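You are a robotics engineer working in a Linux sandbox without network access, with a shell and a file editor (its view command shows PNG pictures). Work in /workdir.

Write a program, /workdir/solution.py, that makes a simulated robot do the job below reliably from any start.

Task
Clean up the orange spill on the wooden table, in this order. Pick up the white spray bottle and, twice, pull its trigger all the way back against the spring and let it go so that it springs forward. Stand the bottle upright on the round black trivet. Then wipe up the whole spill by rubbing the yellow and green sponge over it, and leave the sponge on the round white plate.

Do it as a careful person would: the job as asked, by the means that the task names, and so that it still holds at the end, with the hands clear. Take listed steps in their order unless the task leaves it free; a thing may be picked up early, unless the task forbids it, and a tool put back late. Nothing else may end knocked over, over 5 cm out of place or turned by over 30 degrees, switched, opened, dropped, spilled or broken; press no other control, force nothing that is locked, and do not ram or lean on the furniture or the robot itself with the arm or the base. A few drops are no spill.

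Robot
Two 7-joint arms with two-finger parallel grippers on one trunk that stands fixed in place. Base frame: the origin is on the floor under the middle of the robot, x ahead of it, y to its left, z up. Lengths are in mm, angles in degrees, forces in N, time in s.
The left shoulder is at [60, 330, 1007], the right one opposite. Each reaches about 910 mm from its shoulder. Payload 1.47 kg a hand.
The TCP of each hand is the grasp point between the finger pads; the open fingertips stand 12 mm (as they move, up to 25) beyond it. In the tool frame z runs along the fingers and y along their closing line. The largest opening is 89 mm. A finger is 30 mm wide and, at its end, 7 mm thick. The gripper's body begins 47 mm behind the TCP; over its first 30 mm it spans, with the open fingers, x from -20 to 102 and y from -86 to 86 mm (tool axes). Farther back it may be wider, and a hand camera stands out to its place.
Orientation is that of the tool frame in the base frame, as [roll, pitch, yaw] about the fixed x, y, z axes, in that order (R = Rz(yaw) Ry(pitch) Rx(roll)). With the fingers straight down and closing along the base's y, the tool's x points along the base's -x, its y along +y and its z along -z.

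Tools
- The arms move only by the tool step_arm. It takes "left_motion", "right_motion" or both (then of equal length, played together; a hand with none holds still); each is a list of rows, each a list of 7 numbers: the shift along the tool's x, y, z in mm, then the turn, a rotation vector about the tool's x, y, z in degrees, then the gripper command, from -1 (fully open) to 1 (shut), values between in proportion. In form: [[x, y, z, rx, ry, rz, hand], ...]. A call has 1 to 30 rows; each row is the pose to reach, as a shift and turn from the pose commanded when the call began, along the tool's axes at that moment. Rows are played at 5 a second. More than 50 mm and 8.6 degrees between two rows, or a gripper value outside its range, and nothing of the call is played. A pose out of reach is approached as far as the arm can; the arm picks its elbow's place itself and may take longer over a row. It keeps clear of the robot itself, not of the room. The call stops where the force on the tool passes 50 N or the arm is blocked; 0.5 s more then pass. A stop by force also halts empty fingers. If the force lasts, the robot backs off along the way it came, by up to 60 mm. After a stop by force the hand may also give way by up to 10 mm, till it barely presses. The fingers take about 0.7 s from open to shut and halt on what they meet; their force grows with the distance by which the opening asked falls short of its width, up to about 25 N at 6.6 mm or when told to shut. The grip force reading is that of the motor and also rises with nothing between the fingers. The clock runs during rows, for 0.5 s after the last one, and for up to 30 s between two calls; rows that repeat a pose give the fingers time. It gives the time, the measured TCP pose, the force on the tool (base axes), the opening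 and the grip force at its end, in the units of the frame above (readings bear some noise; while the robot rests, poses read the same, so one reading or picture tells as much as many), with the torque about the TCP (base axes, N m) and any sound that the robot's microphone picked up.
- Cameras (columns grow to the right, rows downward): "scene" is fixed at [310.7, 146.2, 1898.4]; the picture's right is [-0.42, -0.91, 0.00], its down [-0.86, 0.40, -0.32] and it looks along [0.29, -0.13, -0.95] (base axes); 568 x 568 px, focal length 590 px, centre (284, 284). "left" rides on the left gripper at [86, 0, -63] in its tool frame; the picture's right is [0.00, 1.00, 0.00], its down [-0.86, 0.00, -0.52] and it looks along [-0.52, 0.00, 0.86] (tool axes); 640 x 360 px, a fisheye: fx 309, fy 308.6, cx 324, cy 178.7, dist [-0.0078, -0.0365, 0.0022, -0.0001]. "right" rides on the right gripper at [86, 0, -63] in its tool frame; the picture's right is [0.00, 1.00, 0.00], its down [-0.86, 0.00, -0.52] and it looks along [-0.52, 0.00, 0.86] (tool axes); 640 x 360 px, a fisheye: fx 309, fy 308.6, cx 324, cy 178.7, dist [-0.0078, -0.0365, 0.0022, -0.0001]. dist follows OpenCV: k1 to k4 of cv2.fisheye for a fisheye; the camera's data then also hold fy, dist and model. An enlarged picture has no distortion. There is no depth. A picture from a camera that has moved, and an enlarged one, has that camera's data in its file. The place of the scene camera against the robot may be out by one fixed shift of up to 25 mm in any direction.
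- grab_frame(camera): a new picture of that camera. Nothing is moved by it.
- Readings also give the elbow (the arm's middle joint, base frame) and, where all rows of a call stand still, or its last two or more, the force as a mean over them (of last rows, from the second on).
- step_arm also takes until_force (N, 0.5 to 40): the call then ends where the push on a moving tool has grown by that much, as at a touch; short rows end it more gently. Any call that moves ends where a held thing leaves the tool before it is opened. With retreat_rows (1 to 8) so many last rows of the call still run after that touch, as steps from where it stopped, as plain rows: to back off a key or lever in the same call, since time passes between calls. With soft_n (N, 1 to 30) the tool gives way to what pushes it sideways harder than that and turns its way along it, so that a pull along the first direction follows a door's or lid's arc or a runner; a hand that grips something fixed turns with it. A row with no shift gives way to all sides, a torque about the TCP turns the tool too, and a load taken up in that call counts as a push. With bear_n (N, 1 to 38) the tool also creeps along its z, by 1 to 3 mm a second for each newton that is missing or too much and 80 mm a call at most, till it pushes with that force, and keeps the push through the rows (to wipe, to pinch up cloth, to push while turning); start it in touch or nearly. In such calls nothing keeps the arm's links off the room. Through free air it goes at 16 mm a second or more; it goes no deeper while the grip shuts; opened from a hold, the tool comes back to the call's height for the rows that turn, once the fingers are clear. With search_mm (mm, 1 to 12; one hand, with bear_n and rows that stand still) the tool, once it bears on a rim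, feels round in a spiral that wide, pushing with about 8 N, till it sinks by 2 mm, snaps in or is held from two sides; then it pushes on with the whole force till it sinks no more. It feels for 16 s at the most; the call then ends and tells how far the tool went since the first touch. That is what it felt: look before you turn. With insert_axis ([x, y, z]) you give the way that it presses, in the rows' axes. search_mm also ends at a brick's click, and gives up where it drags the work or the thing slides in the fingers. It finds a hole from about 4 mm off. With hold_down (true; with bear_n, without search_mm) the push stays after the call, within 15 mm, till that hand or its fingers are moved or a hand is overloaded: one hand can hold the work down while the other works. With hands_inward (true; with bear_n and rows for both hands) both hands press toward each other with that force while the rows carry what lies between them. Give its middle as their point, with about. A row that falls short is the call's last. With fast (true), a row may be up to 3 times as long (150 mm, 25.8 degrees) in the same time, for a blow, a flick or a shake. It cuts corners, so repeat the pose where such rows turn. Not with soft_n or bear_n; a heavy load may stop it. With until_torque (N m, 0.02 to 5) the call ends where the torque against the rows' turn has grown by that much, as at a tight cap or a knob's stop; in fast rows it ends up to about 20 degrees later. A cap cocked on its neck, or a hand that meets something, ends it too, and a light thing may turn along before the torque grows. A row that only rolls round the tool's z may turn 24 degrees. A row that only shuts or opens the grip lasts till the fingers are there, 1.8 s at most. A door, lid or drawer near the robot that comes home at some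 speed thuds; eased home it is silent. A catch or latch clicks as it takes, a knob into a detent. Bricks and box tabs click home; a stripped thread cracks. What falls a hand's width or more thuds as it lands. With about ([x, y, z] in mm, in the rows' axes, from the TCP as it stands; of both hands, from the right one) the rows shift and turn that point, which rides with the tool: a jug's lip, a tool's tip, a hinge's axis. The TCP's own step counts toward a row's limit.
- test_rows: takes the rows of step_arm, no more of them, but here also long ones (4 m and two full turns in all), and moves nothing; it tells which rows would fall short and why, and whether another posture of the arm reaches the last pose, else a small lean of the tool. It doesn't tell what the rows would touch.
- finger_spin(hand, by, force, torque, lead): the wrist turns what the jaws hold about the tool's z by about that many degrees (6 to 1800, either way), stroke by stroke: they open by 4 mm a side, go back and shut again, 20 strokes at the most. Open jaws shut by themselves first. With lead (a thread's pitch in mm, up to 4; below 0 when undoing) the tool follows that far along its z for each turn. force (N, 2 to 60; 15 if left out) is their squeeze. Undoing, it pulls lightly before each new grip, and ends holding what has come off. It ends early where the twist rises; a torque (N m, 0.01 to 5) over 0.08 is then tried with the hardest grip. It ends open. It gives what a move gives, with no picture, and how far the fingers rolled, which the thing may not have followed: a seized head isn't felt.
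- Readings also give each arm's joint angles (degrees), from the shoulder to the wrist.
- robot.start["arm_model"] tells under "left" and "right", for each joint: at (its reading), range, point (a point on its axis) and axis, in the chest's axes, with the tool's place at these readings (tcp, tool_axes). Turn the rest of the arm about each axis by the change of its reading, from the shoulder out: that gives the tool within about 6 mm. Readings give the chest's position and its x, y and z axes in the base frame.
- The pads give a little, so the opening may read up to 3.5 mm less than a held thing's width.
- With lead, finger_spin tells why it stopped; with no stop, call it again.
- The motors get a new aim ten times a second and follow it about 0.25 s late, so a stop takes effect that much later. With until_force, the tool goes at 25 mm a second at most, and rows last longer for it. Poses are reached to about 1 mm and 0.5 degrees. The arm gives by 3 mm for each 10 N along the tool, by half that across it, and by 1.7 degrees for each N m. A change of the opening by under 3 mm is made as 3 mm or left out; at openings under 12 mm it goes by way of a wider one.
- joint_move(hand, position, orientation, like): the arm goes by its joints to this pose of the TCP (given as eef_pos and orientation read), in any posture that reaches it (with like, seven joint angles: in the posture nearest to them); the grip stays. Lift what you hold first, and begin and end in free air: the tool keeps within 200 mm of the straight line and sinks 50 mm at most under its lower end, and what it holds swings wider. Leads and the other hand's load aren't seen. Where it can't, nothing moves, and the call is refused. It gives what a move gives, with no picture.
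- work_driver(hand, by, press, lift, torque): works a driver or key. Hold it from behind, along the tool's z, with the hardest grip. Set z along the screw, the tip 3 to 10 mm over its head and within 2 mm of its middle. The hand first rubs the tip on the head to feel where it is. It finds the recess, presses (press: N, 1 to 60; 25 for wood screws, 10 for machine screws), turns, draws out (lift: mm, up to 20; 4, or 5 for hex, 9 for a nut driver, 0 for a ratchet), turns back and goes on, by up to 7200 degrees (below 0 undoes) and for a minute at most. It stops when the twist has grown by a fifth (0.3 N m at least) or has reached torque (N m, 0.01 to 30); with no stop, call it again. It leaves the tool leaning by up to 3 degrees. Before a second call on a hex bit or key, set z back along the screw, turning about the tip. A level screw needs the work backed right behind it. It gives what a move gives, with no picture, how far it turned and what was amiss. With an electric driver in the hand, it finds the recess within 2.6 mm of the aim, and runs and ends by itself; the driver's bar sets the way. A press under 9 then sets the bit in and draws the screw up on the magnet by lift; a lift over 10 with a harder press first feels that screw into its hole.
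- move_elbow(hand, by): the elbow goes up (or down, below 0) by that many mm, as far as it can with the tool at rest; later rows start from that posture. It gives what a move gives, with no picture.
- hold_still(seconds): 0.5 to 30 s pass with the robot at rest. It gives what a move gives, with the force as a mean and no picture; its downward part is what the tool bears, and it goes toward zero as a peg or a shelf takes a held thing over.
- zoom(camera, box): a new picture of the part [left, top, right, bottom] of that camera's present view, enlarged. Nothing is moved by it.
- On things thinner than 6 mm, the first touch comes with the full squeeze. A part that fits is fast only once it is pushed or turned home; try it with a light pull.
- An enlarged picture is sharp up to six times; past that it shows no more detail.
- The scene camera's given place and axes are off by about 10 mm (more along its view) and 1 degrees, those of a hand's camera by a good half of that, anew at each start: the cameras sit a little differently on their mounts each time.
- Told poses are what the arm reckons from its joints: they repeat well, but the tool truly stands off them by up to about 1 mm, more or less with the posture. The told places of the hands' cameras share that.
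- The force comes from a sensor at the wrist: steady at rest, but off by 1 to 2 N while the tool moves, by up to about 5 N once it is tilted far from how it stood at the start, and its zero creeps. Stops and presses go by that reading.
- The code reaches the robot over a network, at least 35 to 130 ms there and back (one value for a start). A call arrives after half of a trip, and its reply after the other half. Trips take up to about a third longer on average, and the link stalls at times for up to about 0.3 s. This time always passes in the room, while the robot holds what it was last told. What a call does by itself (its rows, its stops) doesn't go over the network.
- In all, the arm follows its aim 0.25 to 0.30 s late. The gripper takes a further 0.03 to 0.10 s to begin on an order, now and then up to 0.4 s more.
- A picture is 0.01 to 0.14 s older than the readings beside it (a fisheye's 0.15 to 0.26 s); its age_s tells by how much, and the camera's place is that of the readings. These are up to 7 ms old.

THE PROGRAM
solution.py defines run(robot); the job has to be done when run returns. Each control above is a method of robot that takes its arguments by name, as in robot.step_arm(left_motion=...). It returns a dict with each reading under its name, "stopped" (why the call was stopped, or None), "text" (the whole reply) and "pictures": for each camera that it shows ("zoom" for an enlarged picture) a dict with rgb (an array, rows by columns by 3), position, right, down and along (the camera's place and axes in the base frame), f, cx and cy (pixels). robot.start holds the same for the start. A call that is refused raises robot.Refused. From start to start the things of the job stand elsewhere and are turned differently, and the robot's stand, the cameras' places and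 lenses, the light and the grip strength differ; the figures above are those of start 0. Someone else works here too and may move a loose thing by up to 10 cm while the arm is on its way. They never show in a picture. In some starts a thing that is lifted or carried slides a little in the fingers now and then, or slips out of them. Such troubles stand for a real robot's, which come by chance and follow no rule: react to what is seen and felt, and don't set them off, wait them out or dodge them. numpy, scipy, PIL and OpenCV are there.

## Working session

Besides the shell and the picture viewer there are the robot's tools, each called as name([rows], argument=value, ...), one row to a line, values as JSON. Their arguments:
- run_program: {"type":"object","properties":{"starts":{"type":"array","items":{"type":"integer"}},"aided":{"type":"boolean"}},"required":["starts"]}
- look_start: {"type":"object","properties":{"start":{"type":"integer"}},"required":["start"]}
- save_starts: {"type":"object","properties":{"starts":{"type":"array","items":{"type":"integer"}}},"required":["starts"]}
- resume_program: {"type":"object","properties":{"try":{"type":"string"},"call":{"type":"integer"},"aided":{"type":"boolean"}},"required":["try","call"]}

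Start 0 reads:
t: 0.0
left_eef_pos: [365.4, 141.4, 1218.4]
left_orientation: [179.9, 0.0, 179.9]
left_force: [0.0, 0.0, 0.0]
left_torque: [0.0, 0.0, 0.0]
left_finger_gap: 88.9
left_finger_force: 0.0
left_joint angles: [33.7, -15.7, -1.4, 91.0, -0.5, 104.7, -147.9]
left_elbow: [36.9, 347.1, 1303.0]
right_eef_pos: [371.4, -122.7, 1237.6]
right_orientation: [-180.0, 0.1, -180.0]
right_force: [0.0, 0.0, 0.0]
right_torque: [0.0, 0.0, 0.0]
right_finger_gap: 88.9
right_finger_force: 0.1
right_joint angles: [43.4, -11.0, -7.8, 82.8, -1.6, 108.0, -144.8]
right_elbow: [61.0, -338.1, 1305.0]
chest position: [-0.1, -0.1, 1007.0]
chest axes: [[1.0, -0.0002, 0.0], [0.0002, 1.0, 0.0], [0.0, 0.0, 1.0]]
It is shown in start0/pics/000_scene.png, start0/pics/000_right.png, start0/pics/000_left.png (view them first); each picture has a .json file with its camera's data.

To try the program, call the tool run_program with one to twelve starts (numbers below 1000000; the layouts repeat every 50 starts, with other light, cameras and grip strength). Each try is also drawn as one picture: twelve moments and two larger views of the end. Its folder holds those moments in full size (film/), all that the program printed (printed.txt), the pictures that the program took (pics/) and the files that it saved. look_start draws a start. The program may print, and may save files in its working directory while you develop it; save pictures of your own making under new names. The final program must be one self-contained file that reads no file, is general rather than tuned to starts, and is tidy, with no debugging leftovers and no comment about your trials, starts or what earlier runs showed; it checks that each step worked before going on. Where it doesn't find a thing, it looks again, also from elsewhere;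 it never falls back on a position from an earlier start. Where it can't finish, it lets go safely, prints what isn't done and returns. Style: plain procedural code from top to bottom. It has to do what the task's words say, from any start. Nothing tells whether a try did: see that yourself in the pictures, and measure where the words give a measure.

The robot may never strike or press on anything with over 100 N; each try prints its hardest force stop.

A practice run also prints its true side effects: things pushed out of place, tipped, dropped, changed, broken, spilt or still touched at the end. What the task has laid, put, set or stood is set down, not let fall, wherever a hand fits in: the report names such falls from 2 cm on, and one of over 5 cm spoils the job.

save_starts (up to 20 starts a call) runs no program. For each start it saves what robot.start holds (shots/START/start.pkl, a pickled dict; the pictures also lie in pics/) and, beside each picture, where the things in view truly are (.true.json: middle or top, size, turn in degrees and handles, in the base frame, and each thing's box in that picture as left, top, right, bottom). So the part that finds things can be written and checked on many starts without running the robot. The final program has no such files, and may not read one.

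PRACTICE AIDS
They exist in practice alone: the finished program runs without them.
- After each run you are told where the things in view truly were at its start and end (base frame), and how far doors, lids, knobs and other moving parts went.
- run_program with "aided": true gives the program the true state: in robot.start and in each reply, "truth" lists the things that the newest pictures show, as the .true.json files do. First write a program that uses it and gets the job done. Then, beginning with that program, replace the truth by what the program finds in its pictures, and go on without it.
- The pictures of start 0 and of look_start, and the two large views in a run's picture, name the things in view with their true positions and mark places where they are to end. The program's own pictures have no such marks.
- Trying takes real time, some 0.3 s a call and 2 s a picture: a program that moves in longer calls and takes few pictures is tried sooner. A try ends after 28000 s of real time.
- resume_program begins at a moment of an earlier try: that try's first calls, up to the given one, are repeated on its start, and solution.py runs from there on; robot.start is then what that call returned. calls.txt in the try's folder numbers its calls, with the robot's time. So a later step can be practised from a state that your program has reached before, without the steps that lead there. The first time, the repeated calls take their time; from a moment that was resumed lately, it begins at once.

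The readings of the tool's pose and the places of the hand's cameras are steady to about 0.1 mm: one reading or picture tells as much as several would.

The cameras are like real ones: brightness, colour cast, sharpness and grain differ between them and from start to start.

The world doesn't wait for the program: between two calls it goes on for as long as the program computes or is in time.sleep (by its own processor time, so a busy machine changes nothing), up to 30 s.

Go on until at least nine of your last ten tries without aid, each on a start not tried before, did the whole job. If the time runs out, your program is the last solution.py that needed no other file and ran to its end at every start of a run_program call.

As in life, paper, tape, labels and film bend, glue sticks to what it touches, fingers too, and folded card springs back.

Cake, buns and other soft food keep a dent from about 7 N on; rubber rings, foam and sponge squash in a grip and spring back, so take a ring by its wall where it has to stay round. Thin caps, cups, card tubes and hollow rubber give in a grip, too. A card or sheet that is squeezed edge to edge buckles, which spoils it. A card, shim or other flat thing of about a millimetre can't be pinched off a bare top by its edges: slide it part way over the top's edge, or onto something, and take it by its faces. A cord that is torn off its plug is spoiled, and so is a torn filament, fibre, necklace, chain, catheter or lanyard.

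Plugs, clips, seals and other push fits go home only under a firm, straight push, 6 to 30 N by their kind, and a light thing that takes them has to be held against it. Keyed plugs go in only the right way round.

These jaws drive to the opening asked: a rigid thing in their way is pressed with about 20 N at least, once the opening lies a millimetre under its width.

```bash
cd /workdir; ls -laR . | head -50; cat start0/pics/*.json; nproc; python3 -V; pip list 2>/dev/null | head -50
```

```text
.:
total 16
drwxr-xr-x  4 agent agent 4096 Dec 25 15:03 .
drwxr-xr-x 22 root  root  4096 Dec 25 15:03 ..
drwxr-xr-x  2 agent agent 4096 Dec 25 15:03 pics
drwxr-xr-x  3 agent agent 4096 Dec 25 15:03 start0

./pics:
total 8
drwxr-xr-x 2 agent agent 4096 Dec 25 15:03 .
drwxr-xr-x 4 agent agent 4096 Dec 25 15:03 ..

./start0:
total 12
drwxr-xr-x 3 agent agent 4096 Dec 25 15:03 .
drwxr-xr-x 4 agent agent 4096 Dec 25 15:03 ..
drwxr-xr-x 2 agent agent 4096 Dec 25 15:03 pics

./start0/pics:
total 1080
drwxr-xr-x 2 agent agent   4096 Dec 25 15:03 .
drwxr-xr-x 3 agent agent   4096 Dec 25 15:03 ..
-rw-r--r-- 1 agent agent    270 Jan  1  1970 000_left.json
-rw-r--r-- 1 agent agent 268574 Jan  1  1970 000_left.png
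-rw-r--r-- 1 agent agent    272 Jan  1  1970 000_right.json
-rw-r--r-- 1 agent agent 339250 Jan  1  1970 000_right.png
-rw-r--r-- 1 agent agent    197 Jan  1  1970 000_scene.json
-rw-r--r-- 1 agent agent 474823 Jan  1  1970 000_scene.png
{"position": [278.9, 141.5, 1281.4], "right": [0.0014, 1.0, 0.0021], "down": [0.8556, -0.0023, 0.5176], "along": [0.5176, 0.001, -0.8556], "f": 309.0, "cx": 324.0, "cy": 178.7, "fy": 308.6, "dist": [-0.0078, -0.0365, 0.0022, -0.0001], "model": "fisheye", "age_s": 0.211}{"position": [285.4, -122.5, 1301.6], "right": [0.0001, 1.0, -0.0003], "down": [0.8553, 0.0001, 0.5181], "along": [0.5181, -0.0003, -0.8553], "f": 309.0, "cx": 324.0, "cy": 178.7, "fy": 308.6, "dist": [-0.0078, -0.0365, 0.0022, -0.0001], "model": "fisheye", "age_s": 0.22}{"position": [310.7, 146.2, 1898.4], "right": [-0.4241, -0.9056, 0.0], "down": [-0.8593, 0.4025, -0.3156], "along": [0.2858, -0.1339, -0.9489], "f": 590.2, "cx": 284.0, "cy": 284.0, "age_s": 0.117}2
Python 3.13.15
```

View /workdir/start0/pics/000_scene.png

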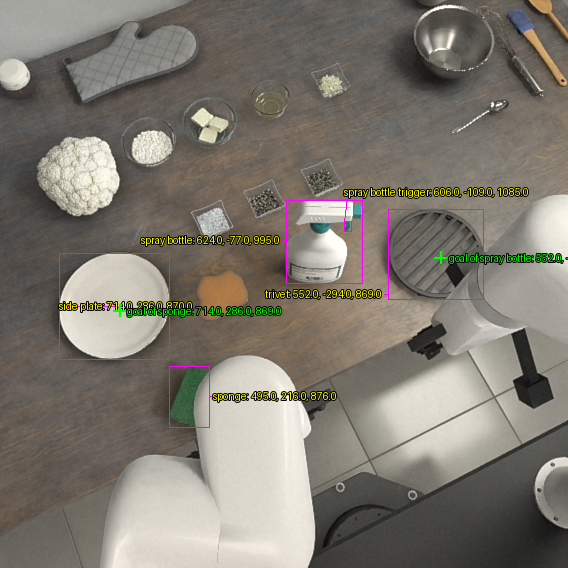

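View /workdir/start0/pics/000_right.png

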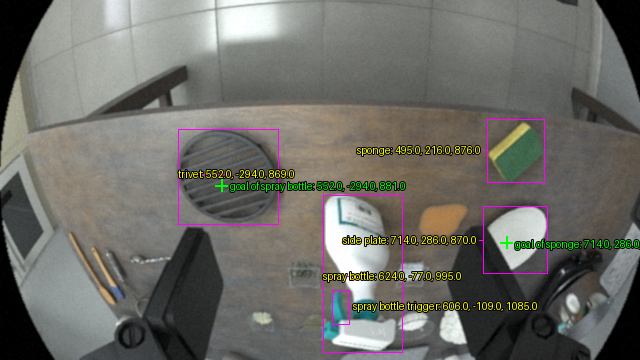

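View /workdir/start0/pics/000_left.png

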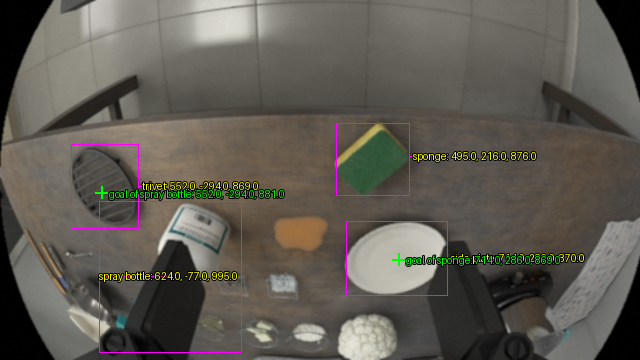

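save_starts(starts=[0,1,2,3,4,5,6,7,8,9,10,11,12,13,14,15,16,17,18,19])

```text
shots/0: start.pkl, pics/000_scene.true.json, pics/000_right.true.json, pics/000_left.true.json
shots/1: start.pkl, pics/000_scene.true.json, pics/000_right.true.json, pics/000_left.true.json
shots/2: start.pkl, pics/000_scene.true.json, pics/000_right.true.json, pics/000_left.true.json
shots/3: start.pkl, pics/000_scene.true.json, pics/000_right.true.json, pics/000_left.true.json
shots/4: start.pkl, pics/000_scene.true.json, pics/000_right.true.json, pics/000_left.true.json
shots/5: start.pkl, pics/000_scene.true.json, pics/000_right.true.json, pics/000_left.true.json
shots/6: start.pkl, pics/000_scene.true.json, pics/000_right.true.json, pics/000_left.true.json
shots/7: start.pkl, pics/000_scene.true.json, pics/000_right.true.json, pics/000_left.true.json
shots/8: start.pkl, pics/000_scene.true.json, pics/000_right.true.json, pics/000_left.true.json
shots/9: start.pkl, pics/000_scene.true.json, pics/000_right.true.json, pics/000_left.true.json
shots/10: start.pkl, pics/000_scene.true.json, pics/000_right.true.json, pics/000_left.true.json
shots/11: start.pkl, pics/000_scene.true.json, pics/000_right.true.json, pics/000_left.true.json
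shots/12: start.pkl, pics/000_scene.true.json, pics/000_right.true.json, pics/000_left.true.json
shots/13: start.pkl, pics/000_scene.true.json, pics/000_right.true.json, pics/000_left.true.json
shots/14: start.pkl, pics/000_scene.true.json, pics/000_right.true.json, pics/000_left.true.json
shots/15: start.pkl, pics/000_scene.true.json, pics/000_right.true.json, pics/000_left.true.json
shots/16: start.pkl, pics/000_scene.true.json, pics/000_right.true.json, pics/000_left.true.json
shots/17: start.pkl, pics/000_scene.true.json, pics/000_right.true.json, pics/000_left.true.json
shots/18: start.pkl, pics/000_scene.true.json, pics/000_right.true.json, pics/000_left.true.json
shots/19: start.pkl, pics/000_scene.true.json, pics/000_right.true.json, pics/000_left.true.json
```

```bash
cd /workdir; ls -R shots/0; cat shots/0/pics/*scene.true.json; python3 -c "
import pickle,numpy as np
d=pickle.load(open('shots/0/start.pkl','rb'))
for k,v in d.items():
    if k!='pictures': print(k,':',v)
for k,v in d['pictures'].items(): print(k,{a:b for a,b in v.items() if a!='rgb'})
import scipy,cv2,PIL; print(scipy.__version__,cv2.__version__,np.__version__)
"; python3 -c "import matplotlib"; python3 -c "import sklearn"; python3 -c "import torch"; free -g
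```

```text
shots/0:
pics
start.pkl

shots/0/pics:
000_left.json
000_left.png
000_left.true.json
000_right.json
000_right.png
000_right.true.json
000_scene.json
000_scene.png
000_scene.true.json
{"time_s": 0.0, "things": [{"name": "spray bottle", "centre": [624.0, -77.0, 995.0], "size": [111.0, 58.0, 270.0], "yaw": 61.0, "tilt": 0, "foot_top_z": [860.0, 1130.0], "box": [286, 200, 362, 283]}, {"name": "spray bottle trigger", "centre": [606.0, -109.0, 1085.0], "handles": [[603.0, -115.0, 1080.0]], "moves": "turns", "axis": [0.88, -0.48, 0.0], "pivot": [608.0, -106.0, 1108.0], "now": -0.0, "shut_open": [0.0, 20.0], "box": [344, 221, 351, 231]}, {"name": "trivet", "centre": [552.0, -294.0, 869.0], "size": [180.0, 180.0, 18.0], "yaw": -72.0, "tilt": 0, "foot_top_z": [860.0, 878.0], "box": [388, 209, 483, 299]}, {"name": "sponge", "centre": [495.0, 216.0, 876.0], "corners": [[548.0, 206.0, 863.0], [484.0, 269.0, 863.0], [442.0, 226.0, 863.0], [506.0, 163.0, 877.0]], "top_z": 892.0, "box": [169, 366, 209, 427]}, {"name": "side plate", "centre": [714.0, 286.0, 870.0], "size": [200.0, 197.0, 20.0], "yaw": 14.0, "tilt": 0, "foot_top_z": [860.0, 880.0], "box": [59, 253, 169, 359]}]}stopped : None
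text : t: 0.0
left_eef_pos: [365.4, 141.4, 1218.4]
left_orientation: [179.9, 0.0, 179.9]
left_force: [0.0, 0.0, 0.0]
left_torque: [0.0, 0.0, 0.0]
left_finger_gap: 88.9
left_finger_force: 0.0
left_joint angles: [33.7, -15.7, -1.4, 91.0, -0.5, 104.7, -147.9]
left_elbow: [36.9, 347.1, 1303.0]
right_eef_pos: [371.4, -122.7, 1237.6]
right_orientation: [-180.0, 0.1, -180.0]
right_force: [0.0, 0.0, 0.0]
right_torque: [0.0, 0.0, 0.0]
right_finger_gap: 88.9
right_finger_force: 0.1
right_joint angles: [43.4, -11.0, -7.8, 82.8, -1.6, 108.0, -144.8]
right_elbow: [61.0, -338.1, 1305.0]
chest position: [-0.1, -0.1, 1007.0]
chest axes: [[1.0, -0.0002, 0.0], [0.0002, 1.0, 0.0], [0.0, 0.0, 1.0]]
t : 0.0
left_eef_pos : [365.4, 141.4, 1218.4]
left_orientation : [179.9, 0.0, 179.9]
left_force : [0.0, 0.0, 0.0]
left_torque : [0.0, 0.0, 0.0]
left_finger_gap : 88.9
left_finger_force : 0.0
left_joint angles : [33.7, -15.7, -1.4, 91.0, -0.5, 104.7, -147.9]
left_elbow : [36.9, 347.1, 1303.0]
right_eef_pos : [371.4, -122.7, 1237.6]
right_orientation : [-180.0, 0.1, -180.0]
right_force : [0.0, 0.0, 0.0]
right_torque : [0.0, 0.0, 0.0]
right_finger_gap : 88.9
right_finger_force : 0.1
right_joint angles : [43.4, -11.0, -7.8, 82.8, -1.6, 108.0, -144.8]
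right_elbow : [61.0, -338.1, 1305.0]
chest position : [-0.1, -0.1, 1007.0]
chest axes : [[1.0, -0.0002, 0.0], [0.0002, 1.0, 0.0], [0.0, 0.0, 1.0]]
arm_model : {'left': {'at': [33.69, -15.68, -1.45, 90.97, -0.48, 104.71, -147.93], 'range': [[-175.0, 175.0], [-116.0, 118.0], [-175.0, 175.0], [-3.0, 181.0], [-175.0, 175.0], [-95.0, 178.0], [-175.0, 175.0]], 'point': [[60.0, 330.0, 0.0], [60.0, 330.0, 0.0], [-5.9, 373.9, 282.1], [36.9, 347.0, 296.3], [300.9, 181.5, 458.2], [300.9, 181.5, 458.2], [365.3, 141.1, 361.2]], 'axis': [[0.0, 0.0, -1.0], [0.5546, 0.8321, 0.0], [0.2248, -0.1499, -0.9628], [0.5342, 0.8453, -0.0068], [-0.8186, 0.5152, -0.2538], [0.5324, 0.8465, 0.0012], [-0.0005, -0.0011, 1.0]], 'slides': [False, False, False, False, False, False, False], 'tcp': [365.4, 141.3, 211.4], 'tool_axes': [[-1.0, 0.0016, -0.0005], [0.0016, 1.0, 0.0011], [0.0005, 0.0011, -1.0]]}, 'right': {'at': [43.39, -10.97, -7.81, 82.8, -1.63, 108.05, -144.78], 'range': [[-175.0, 175.0], [-116.0, 118.0], [-175.0, 175.0], [-3.0, 181.0], [-175.0, 175.0], [-95.0, 178.0], [-175.0, 175.0]], 'point': [[60.0, -330.0, 0.0], [60.0, -330.0, 0.0], [19.5, -368.3, 287.7], [61.5, -338.4, 297.5], [309.1, -166.1, 477.4], [309.1, -166.1, 477.4], [371.3, -122.4, 380.4]], 'axis': [[0.0, 0.0, 1.0], [-0.687, 0.7267, 0.0], [-0.1382, -0.1307, 0.9817], [-0.5836, 0.8116, 0.0259], [0.7765, 0.5485, 0.3101], [-0.5766, 0.817, -0.0012], [0.001, -0.0008, -1.0]], 'slides': [False, False, False, False, False, False, False], 'tcp': [371.4, -122.5, 230.6], 'tool_axes': [[-1.0, 0.0002, -0.001], [0.0002, 1.0, -0.0008], [0.001, -0.0008, -1.0]]}}
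scene {'position': array([ 310.7,  146.2, 1898.4]), 'right': array([-0.4241, -0.9056,  0.    ]), 'down': array([-0.8593,  0.4025, -0.3156]), 'along': array([ 0.2858, -0.1339, -0.9489]), 'f': 590.2, 'cx': 284.0, 'cy': 284.0, 'age_s': 0.117}
right {'position': array([ 285.4, -122.5, 1301.6]), 'right': array([ 1.e-04,  1.e+00, -3.e-04]), 'down': array([8.553e-01, 1.000e-04, 5.181e-01]), 'along': array([ 5.181e-01, -3.000e-04, -8.553e-01]), 'f': 309.0, 'cx': 324.0, 'cy': 178.7, 'fy': 308.6, 'dist': array([-0.0078, -0.0365,  0.0022, -0.0001]), 'model': 'fisheye', 'age_s': 0.22}
left {'position': array([ 278.9,  141.5, 1281.4]), 'right': array([0.0014, 1.    , 0.0021]), 'down': array([ 0.8556, -0.0023,  0.5176]), 'along': array([ 0.5176,  0.001 , -0.8556]), 'f': 309.0, 'cx': 324.0, 'cy': 178.7, 'fy': 308.6, 'dist': array([-0.0078, -0.0365,  0.0022, -0.0001]), 'model': 'fisheye', 'age_s': 0.211}
1.16.1 4.12.0 2.3.5
               total        used        free      shared  buff/cache   available
Mem:               3           0           3           0           0           3
Swap:              0           0           0Traceback (most recent call last):
  File "<string>", line 1, in <module>
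    import matplotlib
ModuleNotFoundError: No module named 'matplotlib'
Traceback (most recent call last):
  File "<string>", line 1, in <module>
    import sklearn
ModuleNotFoundError: No module named 'sklearn'
Traceback (most recent call last):
  File "<string>", line 1, in <module>
    import torch
ModuleNotFoundError: No module named 'torch'
```

```bash
cd /workdir; mkdir -p dev; cat > dev/mont.py <<'E'
import cv2,numpy as np,sys
def mont(files,cols,out,scale=1.0,labels=None):
    ims=[]
    for i,f in enumerate(files):
        im=cv2.imread(f) if isinstance(f,str) else f.copy()
        if scale!=1: im=cv2.resize(im,None,fx=scale,fy=scale,interpolation=cv2.INTER_AREA if scale<1 else cv2.INTER_CUBIC)
        if labels: cv2.putText(im,str(labels[i]),(5,20),0,0.7,(0,0,255),2)
        ims.append(im)
    h=max(i.shape[0] for i in ims); w=max(i.shape[1] for i in ims)
    rows=(len(ims)+cols-1)//cols
    M=np.zeros((rows*h,cols*w,3),np.uint8)
    for i,im in enumerate(ims):
        M[i//cols*h:i//cols*h+im.shape[0],i%cols*w:i%cols*w+im.shape[1]]=im
    cv2.imwrite(out,M)
E
python3 -c "
import sys; sys.path.insert(0,'dev')
from mont import *
mont([f'shots/{i}/pics/000_scene.png' for i in range(1,10)],3,'dev/m1.png',labels=range(1,10))
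mont([f'shots/{i}/pics/000_scene.png' for i in range(10,19)],3,'dev/m2.png',labels=range(10,19))
import json,pickle
for i in range(20):
    d=pickle.load(open(f'shots/{i}/start.pkl','rb'))
    T={}
    for c in ['scene','left','right']:
        for t in json.load(open(f'shots/{i}/pics/000_{c}.true.json'))['things']: T[t['name']]=t
    print(i,d['left_eef_pos'],d['right_eef_pos'],d['chest position'],d['pictures']['scene']['position'],d['pictures']['scene']['along'],d['pictures']['scene']['f'],d['pictures']['scene']['rgb'].shape)
    for n,t in T.items(): print('   ',n,{k:v for k,v in t.items() if k not in('name','box','tilt','moves','now')})
"
```

```text
0 [365.4, 141.4, 1218.4] [371.4, -122.7, 1237.6] [-0.1, -0.1, 1007.0] [ 310.7  146.2 1898.4] [ 0.2858 -0.1339 -0.9489] 590.2 (568, 568, 3)
    spray bottle {'centre': [624.0, -77.0, 995.0], 'size': [111.0, 58.0, 270.0], 'yaw': 61.0, 'foot_top_z': [860.0, 1130.0]}
    spray bottle trigger {'centre': [606.0, -109.0, 1085.0], 'handles': [[603.0, -115.0, 1080.0]], 'axis': [0.88, -0.48, 0.0], 'pivot': [608.0, -106.0, 1108.0], 'shut_open': [0.0, 20.0]}
    trivet {'centre': [552.0, -294.0, 869.0], 'size': [180.0, 180.0, 18.0], 'yaw': -72.0, 'foot_top_z': [860.0, 878.0]}
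    sponge {'centre': [495.0, 216.0, 876.0], 'corners': [[548.0, 206.0, 863.0], [484.0, 269.0, 863.0], [442.0, 226.0, 863.0], [506.0, 163.0, 877.0]], 'top_z': 892.0}
    side plate {'centre': [714.0, 286.0, 870.0], 'size': [200.0, 197.0, 20.0], 'yaw': 14.0, 'foot_top_z': [860.0, 880.0]}
1 [368.1, 134.8, 1159.0] [347.6, -180.7, 1177.8] [-0.0, 0.0, 1007.1] [ 344.4  -51.5 1875.6] [ 0.1793 -0.0094 -0.9837] 643.4 (568, 568, 3)
    spray bottle {'centre': [677.0, -125.0, 995.0], 'size': [111.0, 58.0, 270.0], 'yaw': 94.0, 'foot_top_z': [860.0, 1130.0]}
    spray bottle trigger {'centre': [680.0, -161.0, 1085.0], 'handles': [[681.0, -168.0, 1080.0]], 'axis': [1.0, 0.08, 0.0], 'pivot': [680.0, -157.0, 1108.0], 'shut_open': [0.0, 20.0]}
    trivet {'centre': [566.0, -298.0, 869.0], 'size': [180.0, 180.0, 18.0], 'yaw': -82.0, 'foot_top_z': [860.0, 878.0]}
    sponge {'centre': [500.0, -67.0, 876.0], 'corners': [[552.0, -81.0, 877.0], [493.0, -14.0, 889.0], [448.0, -53.0, 877.0], [507.0, -121.0, 863.0]], 'top_z': 892.0}
    side plate {'centre': [705.0, 188.0, 870.0], 'size': [200.0, 197.0, 20.0], 'yaw': 75.0, 'foot_top_z': [860.0, 880.0]}
2 [349.3, 178.9, 1169.5] [369.1, -131.2, 1246.5] [-0.0, 0.2, 1006.9] [ 370.4  -87.1 2025.2] [ 0.1455  0.0705 -0.9868] 516.2 (568, 568, 3)
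    spray bottle {'centre': [723.0, -52.0, 995.0], 'size': [111.0, 58.0, 270.0], 'yaw': 82.0, 'foot_top_z': [860.0, 1130.0]}
    spray bottle trigger {'centre': [717.0, -89.0, 1085.0], 'handles': [[716.0, -96.0, 1080.0]], 'axis': [0.99, -0.14, 0.0], 'pivot': [718.0, -85.0, 1108.0], 'shut_open': [0.0, 20.0]}
    trivet {'centre': [640.0, -352.0, 869.0], 'size': [180.0, 180.0, 18.0], 'yaw': 69.0, 'foot_top_z': [860.0, 878.0]}
    sponge {'centre': [557.0, 49.0, 876.0], 'corners': [[610.0, 61.0, 863.0], [526.0, 93.0, 877.0], [504.0, 37.0, 863.0], [588.0, 5.0, 863.0]], 'top_z': 892.0}
    side plate {'centre': [597.0, 369.0, 870.0], 'size': [200.0, 197.0, 20.0], 'yaw': 57.0, 'foot_top_z': [860.0, 880.0]}
3 [361.1, 151.4, 1163.2] [366.3, -138.6, 1215.7] [0.1, 0.0, 1007.0] [1030.5  636.8 1558.9] [-0.5254 -0.6124 -0.5907] 622.4 (568, 568, 3)
    spray bottle {'centre': [502.0, -54.0, 995.0], 'size': [111.0, 58.0, 270.0], 'yaw': 173.0, 'foot_top_z': [860.0, 1130.0]}
    spray bottle trigger {'centre': [539.0, -59.0, 1085.0], 'handles': [[546.0, -60.0, 1080.0]], 'axis': [0.12, 0.99, 0.0], 'pivot': [535.0, -58.0, 1108.0], 'shut_open': [0.0, 20.0]}
    trivet {'centre': [580.0, -384.0, 869.0], 'size': [180.0, 180.0, 18.0], 'yaw': 80.0, 'foot_top_z': [860.0, 878.0]}
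    sponge {'centre': [456.0, 225.0, 876.0], 'corners': [[501.0, 195.0, 863.0], [467.0, 278.0, 863.0], [411.0, 255.0, 863.0], [445.0, 172.0, 877.0]], 'top_z': 892.0}
    side plate {'centre': [658.0, 360.0, 870.0], 'size': [200.0, 197.0, 20.0], 'yaw': 111.0, 'foot_top_z': [860.0, 880.0]}
4 [376.2, 109.7, 1163.4] [357.6, -159.2, 1253.4] [-0.1, 0.1, 1006.9] [ 440.9  246.1 1891.2] [ 0.0422 -0.3141 -0.9484] 520.5 (568, 568, 3)
    spray bottle {'centre': [648.0, -71.0, 995.0], 'size': [111.0, 58.0, 270.0], 'yaw': -140.0, 'foot_top_z': [860.0, 1130.0]}
    spray bottle trigger {'centre': [676.0, -47.0, 1085.0], 'handles': [[681.0, -43.0, 1080.0]], 'axis': [-0.64, 0.77, 0.0], 'pivot': [673.0, -50.0, 1108.0], 'shut_open': [0.0, 20.0]}
    trivet {'centre': [515.0, -335.0, 869.0], 'size': [180.0, 180.0, 18.0], 'yaw': 113.0, 'foot_top_z': [860.0, 878.0]}
    sponge {'centre': [511.0, -43.0, 876.0], 'corners': [[563.0, -29.0, 877.0], [478.0, 0.0, 889.0], [459.0, -57.0, 863.0], [544.0, -86.0, 863.0]], 'top_z': 892.0}
    side plate {'centre': [654.0, 255.0, 870.0], 'size': [200.0, 197.0, 20.0], 'yaw': -98.0, 'foot_top_z': [860.0, 880.0]}
5 [339.2, 194.8, 1201.7] [380.1, -94.5, 1208.2] [-0.2, -0.1, 1007.0] [ 830.1  206.3 2016.8] [-0.3025 -0.1976 -0.9324] 503.9 (568, 568, 3)
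    spray bottle {'centre': [529.0, 8.0, 995.0], 'size': [111.0, 58.0, 270.0], 'yaw': 164.0, 'foot_top_z': [860.0, 1130.0]}
    spray bottle trigger {'centre': [565.0, -2.0, 1085.0], 'handles': [[571.0, -4.0, 1080.0]], 'axis': [0.28, 0.96, 0.0], 'pivot': [561.0, -1.0, 1108.0], 'shut_open': [0.0, 20.0]}
    trivet {'centre': [722.0, -336.0, 869.0], 'size': [180.0, 180.0, 18.0], 'yaw': 101.0, 'foot_top_z': [860.0, 878.0]}
    sponge {'centre': [493.0, 132.0, 876.0], 'corners': [[545.0, 116.0, 889.0], [527.0, 174.0, 863.0], [441.0, 148.0, 863.0], [459.0, 90.0, 877.0]], 'top_z': 892.0}
    side plate {'centre': [528.0, 407.0, 870.0], 'size': [200.0, 197.0, 20.0], 'yaw': 108.0, 'foot_top_z': [860.0, 880.0]}
6 [382.8, 82.9, 1215.9] [304.6, -647.2, 1192.0] [0.0, 0.0, 1007.0] [ 441.3  239.4 1962.8] [ 0.0117 -0.3268 -0.945 ] 467.8 (568, 568, 3)
    spray bottle {'centre': [530.0, -186.0, 995.0], 'size': [111.0, 58.0, 270.0], 'yaw': -20.0, 'foot_top_z': [860.0, 1130.0]}
    spray bottle trigger {'centre': [495.0, -174.0, 1085.0], 'handles': [[489.0, -171.0, 1080.0]], 'axis': [-0.34, -0.94, 0.0], 'pivot': [499.0, -175.0, 1108.0], 'shut_open': [0.0, 20.0]}
    trivet {'centre': [568.0, -480.0, 869.0], 'size': [180.0, 180.0, 18.0], 'yaw': 22.0, 'foot_top_z': [860.0, 878.0]}
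    sponge {'centre': [447.0, 48.0, 876.0], 'corners': [[498.0, 64.0, 863.0], [452.0, 102.0, 863.0], [396.0, 32.0, 889.0], [442.0, -6.0, 863.0]], 'top_z': 892.0}
    side plate {'centre': [631.0, 264.0, 870.0], 'size': [200.0, 197.0, 20.0], 'yaw': -73.0, 'foot_top_z': [860.0, 880.0]}
7 [364.7, 143.3, 1157.3] [366.3, -139.7, 1237.5] [-0.1, -0.0, 1007.0] [ 331.7  392.  2286.9] [ 0.1087 -0.2656 -0.9579] 702.3 (568, 568, 3)
    spray bottle {'centre': [506.0, -104.0, 995.0], 'size': [111.0, 58.0, 270.0], 'yaw': -25.0, 'foot_top_z': [860.0, 1130.0]}
    spray bottle trigger {'centre': [472.0, -89.0, 1085.0], 'handles': [[466.0, -86.0, 1080.0]], 'axis': [-0.41, -0.91, 0.0], 'pivot': [476.0, -90.0, 1108.0], 'shut_open': [0.0, 20.0]}
    trivet {'centre': [522.0, -309.0, 869.0], 'size': [180.0, 180.0, 18.0], 'yaw': -45.0, 'foot_top_z': [860.0, 878.0]}
    sponge {'centre': [514.0, 54.0, 876.0], 'corners': [[553.0, 91.0, 863.0], [495.0, 104.0, 877.0], [475.0, 17.0, 889.0], [533.0, 4.0, 863.0]], 'top_z': 892.0}
    side plate {'centre': [602.0, 358.0, 870.0], 'size': [200.0, 197.0, 20.0], 'yaw': 120.0, 'foot_top_z': [860.0, 880.0]}
8 [367.7, 135.6, 1246.7] [376.9, -107.1, 1184.3] [-0.1, 0.0, 1007.2] [ 292.3  458.3 2275.4] [ 0.1431 -0.3123 -0.9391] 710.1 (568, 568, 3)
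    spray bottle {'centre': [558.0, -75.0, 995.0], 'size': [111.0, 58.0, 270.0], 'yaw': 58.0, 'foot_top_z': [860.0, 1130.0]}
    spray bottle trigger {'centre': [539.0, -106.0, 1085.0], 'handles': [[535.0, -112.0, 1080.0]], 'axis': [0.85, -0.52, 0.0], 'pivot': [541.0, -103.0, 1108.0], 'shut_open': [0.0, 20.0]}
    trivet {'centre': [578.0, -292.0, 869.0], 'size': [180.0, 180.0, 18.0], 'yaw': 104.0, 'foot_top_z': [860.0, 878.0]}
    sponge {'centre': [443.0, 105.0, 876.0], 'corners': [[497.0, 105.0, 877.0], [463.0, 155.0, 863.0], [389.0, 104.0, 863.0], [423.0, 55.0, 863.0]], 'top_z': 892.0}
    side plate {'centre': [595.0, 345.0, 870.0], 'size': [200.0, 197.0, 20.0], 'yaw': -126.0, 'foot_top_z': [860.0, 880.0]}
9 [314.1, 64.6, 1247.4] [352.1, -169.8, 1149.9] [-0.0, -0.3, 1007.0] [ 296.7  102.6 1971.6] [ 0.1644 -0.1832 -0.9692] 545.7 (568, 568, 3)
    spray bottle {'centre': [500.0, -132.0, 995.0], 'size': [111.0, 58.0, 270.0], 'yaw': -99.0, 'foot_top_z': [860.0, 1130.0]}
    spray bottle trigger {'centre': [506.0, -95.0, 1085.0], 'handles': [[507.0, -89.0, 1080.0]], 'axis': [-0.99, 0.16, 0.0], 'pivot': [506.0, -100.0, 1108.0], 'shut_open': [0.0, 20.0]}
    trivet {'centre': [504.0, -412.0, 869.0], 'size': [180.0, 180.0, 18.0], 'yaw': 110.0, 'foot_top_z': [860.0, 878.0]}
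    sponge {'centre': [482.0, 60.0, 876.0], 'corners': [[533.0, 42.0, 889.0], [518.0, 100.0, 877.0], [431.0, 78.0, 863.0], [446.0, 20.0, 877.0]], 'top_z': 892.0}
    side plate {'centre': [599.0, 282.0, 870.0], 'size': [200.0, 197.0, 20.0], 'yaw': -131.0, 'foot_top_z': [860.0, 880.0]}
10 [376.0, 109.0, 1148.2] [338.1, -198.2, 1182.3] [-0.0, -0.0, 1007.0] [ 955.4 -659.7 1571.3] [-0.5324  0.5141 -0.6725] 592.5 (568, 568, 3)
    spray bottle {'centre': [494.0, -163.0, 995.0], 'size': [111.0, 58.0, 270.0], 'yaw': 142.0, 'foot_top_z': [860.0, 1130.0]}
    spray bottle trigger {'centre': [523.0, -185.0, 1085.0], 'handles': [[528.0, -189.0, 1080.0]], 'axis': [0.61, 0.79, 0.0], 'pivot': [520.0, -182.0, 1108.0], 'shut_open': [0.0, 20.0]}
    trivet {'centre': [473.0, -431.0, 869.0], 'size': [180.0, 180.0, 18.0], 'yaw': -80.0, 'foot_top_z': [860.0, 878.0]}
    sponge {'centre': [465.0, -53.0, 876.0], 'corners': [[513.0, -77.0, 863.0], [506.0, -18.0, 863.0], [417.0, -29.0, 877.0], [424.0, -88.0, 863.0]], 'top_z': 892.0}
    side plate {'centre': [573.0, 223.0, 870.0], 'size': [200.0, 197.0, 20.0], 'yaw': 66.0, 'foot_top_z': [860.0, 880.0]}
11 [350.5, 175.0, 1201.3] [359.6, -155.3, 1236.4] [0.1, 0.1, 1007.0] [ 411.9  -29.4 1964.9] [ 0.0817  0.1097 -0.9906] 622.0 (568, 568, 3)
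    spray bottle {'centre': [641.0, -76.0, 995.0], 'size': [111.0, 58.0, 270.0], 'yaw': 79.0, 'foot_top_z': [860.0, 1130.0]}
    spray bottle trigger {'centre': [634.0, -112.0, 1085.0], 'handles': [[633.0, -118.0, 1080.0]], 'axis': [0.98, -0.18, 0.0], 'pivot': [635.0, -108.0, 1108.0], 'shut_open': [0.0, 20.0]}
    trivet {'centre': [484.0, -285.0, 869.0], 'size': [180.0, 180.0, 18.0], 'yaw': -2.0, 'foot_top_z': [860.0, 878.0]}
    sponge {'centre': [448.0, 110.0, 876.0], 'corners': [[498.0, 91.0, 863.0], [446.0, 164.0, 889.0], [398.0, 129.0, 863.0], [450.0, 56.0, 863.0]], 'top_z': 892.0}
    side plate {'centre': [595.0, 375.0, 870.0], 'size': [200.0, 197.0, 20.0], 'yaw': 119.0, 'foot_top_z': [860.0, 880.0]}
12 [367.0, 134.4, 1194.8] [332.6, -623.1, 1197.2] [-0.1, -0.1, 1007.0] [ 304.1   59.  2020.6] [ 0.2491 -0.0958 -0.9637] 581.7 (568, 568, 3)
    spray bottle {'centre': [562.0, -162.0, 995.0], 'size': [111.0, 58.0, 270.0], 'yaw': -94.0, 'foot_top_z': [860.0, 1130.0]}
    spray bottle trigger {'centre': [564.0, -125.0, 1085.0], 'handles': [[565.0, -118.0, 1080.0]], 'axis': [-1.0, 0.06, 0.0], 'pivot': [564.0, -129.0, 1108.0], 'shut_open': [0.0, 20.0]}
    trivet {'centre': [760.0, -384.0, 869.0], 'size': [180.0, 180.0, 18.0], 'yaw': 172.0, 'foot_top_z': [860.0, 878.0]}
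    sponge {'centre': [523.0, 106.0, 876.0], 'corners': [[577.0, 105.0, 863.0], [504.0, 156.0, 863.0], [469.0, 107.0, 863.0], [542.0, 56.0, 877.0]], 'top_z': 892.0}
    side plate {'centre': [542.0, 303.0, 870.0], 'size': [200.0, 197.0, 20.0], 'yaw': 22.0, 'foot_top_z': [860.0, 880.0]}
13 [368.9, 131.1, 1227.8] [338.8, -196.5, 1174.4] [0.1, -0.1, 1007.0] [ 511.6  122.4 1988.5] [ 0.0481 -0.2394 -0.9697] 497.2 (568, 568, 3)
    spray bottle {'centre': [627.0, -192.0, 995.0], 'size': [111.0, 58.0, 270.0], 'yaw': -145.0, 'foot_top_z': [860.0, 1130.0]}
    spray bottle trigger {'centre': [657.0, -171.0, 1085.0], 'handles': [[663.0, -167.0, 1080.0]], 'axis': [-0.57, 0.82, 0.0], 'pivot': [654.0, -173.0, 1108.0], 'shut_open': [0.0, 20.0]}
    trivet {'centre': [617.0, -470.0, 869.0], 'size': [180.0, 180.0, 18.0], 'yaw': -165.0, 'foot_top_z': [860.0, 878.0]}
    sponge {'centre': [507.0, 50.0, 876.0], 'corners': [[550.0, 18.0, 877.0], [520.0, 102.0, 863.0], [464.0, 82.0, 877.0], [494.0, -2.0, 889.0]], 'top_z': 892.0}
    side plate {'centre': [705.0, 249.0, 870.0], 'size': [200.0, 197.0, 20.0], 'yaw': -98.0, 'foot_top_z': [860.0, 880.0]}
14 [362.1, 149.7, 1226.9] [368.9, -131.9, 1227.5] [0.1, -0.0, 1007.0] [1136.9  371.3 1787.1] [-0.535  -0.374  -0.7576] 530.6 (568, 568, 3)
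    spray bottle {'centre': [620.0, -17.0, 995.0], 'size': [111.0, 58.0, 270.0], 'yaw': 170.0, 'foot_top_z': [860.0, 1130.0]}
    spray bottle trigger {'centre': [657.0, -23.0, 1085.0], 'handles': [[663.0, -24.0, 1080.0]], 'axis': [0.17, 0.99, 0.0], 'pivot': [652.0, -22.0, 1108.0], 'shut_open': [0.0, 20.0]}
    trivet {'centre': [758.0, -326.0, 869.0], 'size': [180.0, 180.0, 18.0], 'yaw': -168.0, 'foot_top_z': [860.0, 878.0]}
    sponge {'centre': [512.0, 60.0, 876.0], 'corners': [[545.0, 18.0, 877.0], [538.0, 107.0, 863.0], [479.0, 102.0, 877.0], [486.0, 13.0, 889.0]], 'top_z': 892.0}
    side plate {'centre': [648.0, 356.0, 870.0], 'size': [200.0, 197.0, 20.0], 'yaw': 79.0, 'foot_top_z': [860.0, 880.0]}
15 [366.6, 138.1, 1180.4] [348.4, -179.5, 1199.2] [0.1, 0.2, 1007.0] [ 515.6  294.6 1933.1] [-0.0327 -0.3232 -0.9458] 519.0 (568, 568, 3)
    spray bottle {'centre': [594.0, -68.0, 995.0], 'size': [111.0, 58.0, 270.0], 'yaw': -138.0, 'foot_top_z': [860.0, 1130.0]}
    spray bottle trigger {'centre': [621.0, -44.0, 1085.0], 'handles': [[626.0, -40.0, 1080.0]], 'axis': [-0.66, 0.75, 0.0], 'pivot': [618.0, -47.0, 1108.0], 'shut_open': [0.0, 20.0]}
    trivet {'centre': [587.0, -353.0, 869.0], 'size': [180.0, 180.0, 18.0], 'yaw': 36.0, 'foot_top_z': [860.0, 878.0]}
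    sponge {'centre': [560.0, 82.0, 876.0], 'corners': [[614.0, 84.0, 889.0], [579.0, 132.0, 863.0], [506.0, 80.0, 863.0], [541.0, 31.0, 863.0]], 'top_z': 892.0}
    side plate {'centre': [592.0, 291.0, 870.0], 'size': [200.0, 197.0, 20.0], 'yaw': -96.0, 'foot_top_z': [860.0, 880.0]}
16 [350.4, 176.0, 1172.6] [343.2, -188.1, 1189.0] [-0.1, -0.0, 1007.0] [ 347.8    9.8 1983.2] [ 0.1608 -0.044  -0.986 ] 550.3 (568, 568, 3)
    spray bottle {'centre': [650.0, -75.0, 995.0], 'size': [111.0, 58.0, 270.0], 'yaw': 23.0, 'foot_top_z': [860.0, 1130.0]}
    spray bottle trigger {'centre': [616.0, -89.0, 1085.0], 'handles': [[610.0, -92.0, 1080.0]], 'axis': [0.39, -0.92, 0.0], 'pivot': [620.0, -88.0, 1108.0], 'shut_open': [0.0, 20.0]}
    trivet {'centre': [591.0, -342.0, 869.0], 'size': [180.0, 180.0, 18.0], 'yaw': -145.0, 'foot_top_z': [860.0, 878.0]}
    sponge {'centre': [540.0, 91.0, 876.0], 'corners': [[573.0, 48.0, 863.0], [567.0, 137.0, 877.0], [507.0, 134.0, 863.0], [513.0, 44.0, 863.0]], 'top_z': 892.0}
    side plate {'centre': [635.0, 303.0, 870.0], 'size': [200.0, 197.0, 20.0], 'yaw': -124.0, 'foot_top_z': [860.0, 880.0]}
17 [458.2, 64.7, 1157.7] [336.1, -201.0, 1218.5] [0.2, -0.1, 1007.0] [ 441.9   52.1 1993.6] [ 0.0337 -0.1733 -0.9843] 513.8 (568, 568, 3)
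    spray bottle {'centre': [661.0, -171.0, 995.0], 'size': [111.0, 58.0, 270.0], 'yaw': -105.0, 'foot_top_z': [860.0, 1130.0]}
    spray bottle trigger {'centre': [670.0, -135.0, 1085.0], 'handles': [[672.0, -129.0, 1080.0]], 'axis': [-0.97, 0.25, 0.0], 'pivot': [669.0, -139.0, 1108.0], 'shut_open': [0.0, 20.0]}
    trivet {'centre': [594.0, -435.0, 869.0], 'size': [180.0, 180.0, 18.0], 'yaw': 107.0, 'foot_top_z': [860.0, 878.0]}
    sponge {'centre': [517.0, -96.0, 876.0], 'corners': [[567.0, -116.0, 889.0], [555.0, -58.0, 863.0], [467.0, -76.0, 863.0], [479.0, -134.0, 863.0]], 'top_z': 892.0}
    side plate {'centre': [545.0, 240.0, 870.0], 'size': [200.0, 197.0, 20.0], 'yaw': -87.0, 'foot_top_z': [860.0, 880.0]}
18 [365.0, 142.0, 1167.7] [354.4, -166.6, 1169.4] [0.1, -0.1, 1006.8] [ 379.4  338.5 1963.2] [ 0.1703 -0.3015 -0.9381] 501.7 (568, 568, 3)
    spray bottle {'centre': [546.0, -28.0, 995.0], 'size': [111.0, 58.0, 270.0], 'yaw': 62.0, 'foot_top_z': [860.0, 1130.0]}
    spray bottle trigger {'centre': [529.0, -61.0, 1085.0], 'handles': [[526.0, -67.0, 1080.0]], 'axis': [0.89, -0.46, 0.0], 'pivot': [531.0, -57.0, 1108.0], 'shut_open': [0.0, 20.0]}
    trivet {'centre': [549.0, -385.0, 869.0], 'size': [180.0, 180.0, 18.0], 'yaw': -91.0, 'foot_top_z': [860.0, 878.0]}
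    sponge {'centre': [496.0, 115.0, 876.0], 'corners': [[533.0, 154.0, 889.0], [475.0, 164.0, 877.0], [459.0, 76.0, 863.0], [518.0, 65.0, 877.0]], 'top_z': 892.0}
    side plate {'centre': [627.0, 389.0, 870.0], 'size': [200.0, 197.0, 20.0], 'yaw': 71.0, 'foot_top_z': [860.0, 880.0]}
19 [381.5, 86.8, 1208.4] [344.3, -186.2, 1233.9] [-0.1, 0.0, 1007.2] [ 407.1  228.7 1885.3] [ 0.1416 -0.3267 -0.9345] 576.9 (568, 568, 3)
    spray bottle {'centre': [536.0, -90.0, 995.0], 'size': [111.0, 58.0, 270.0], 'yaw': -173.0, 'foot_top_z': [860.0, 1130.0]}
    spray bottle trigger {'centre': [573.0, -86.0, 1085.0], 'handles': [[580.0, -85.0, 1080.0]], 'axis': [-0.12, 0.99, 0.0], 'pivot': [569.0, -86.0, 1108.0], 'shut_open': [0.0, 20.0]}
    trivet {'centre': [604.0, -325.0, 869.0], 'size': [180.0, 180.0, 18.0], 'yaw': 15.0, 'foot_top_z': [860.0, 878.0]}
    sponge {'centre': [520.0, 20.0, 876.0], 'corners': [[550.0, -25.0, 863.0], [550.0, 65.0, 863.0], [490.0, 65.0, 863.0], [490.0, -25.0, 889.0]], 'top_z': 892.0}
    side plate {'centre': [660.0, 210.0, 870.0], 'size': [200.0, 197.0, 20.0], 'yaw': -84.0, 'foot_top_z': [860.0, 880.0]}
```

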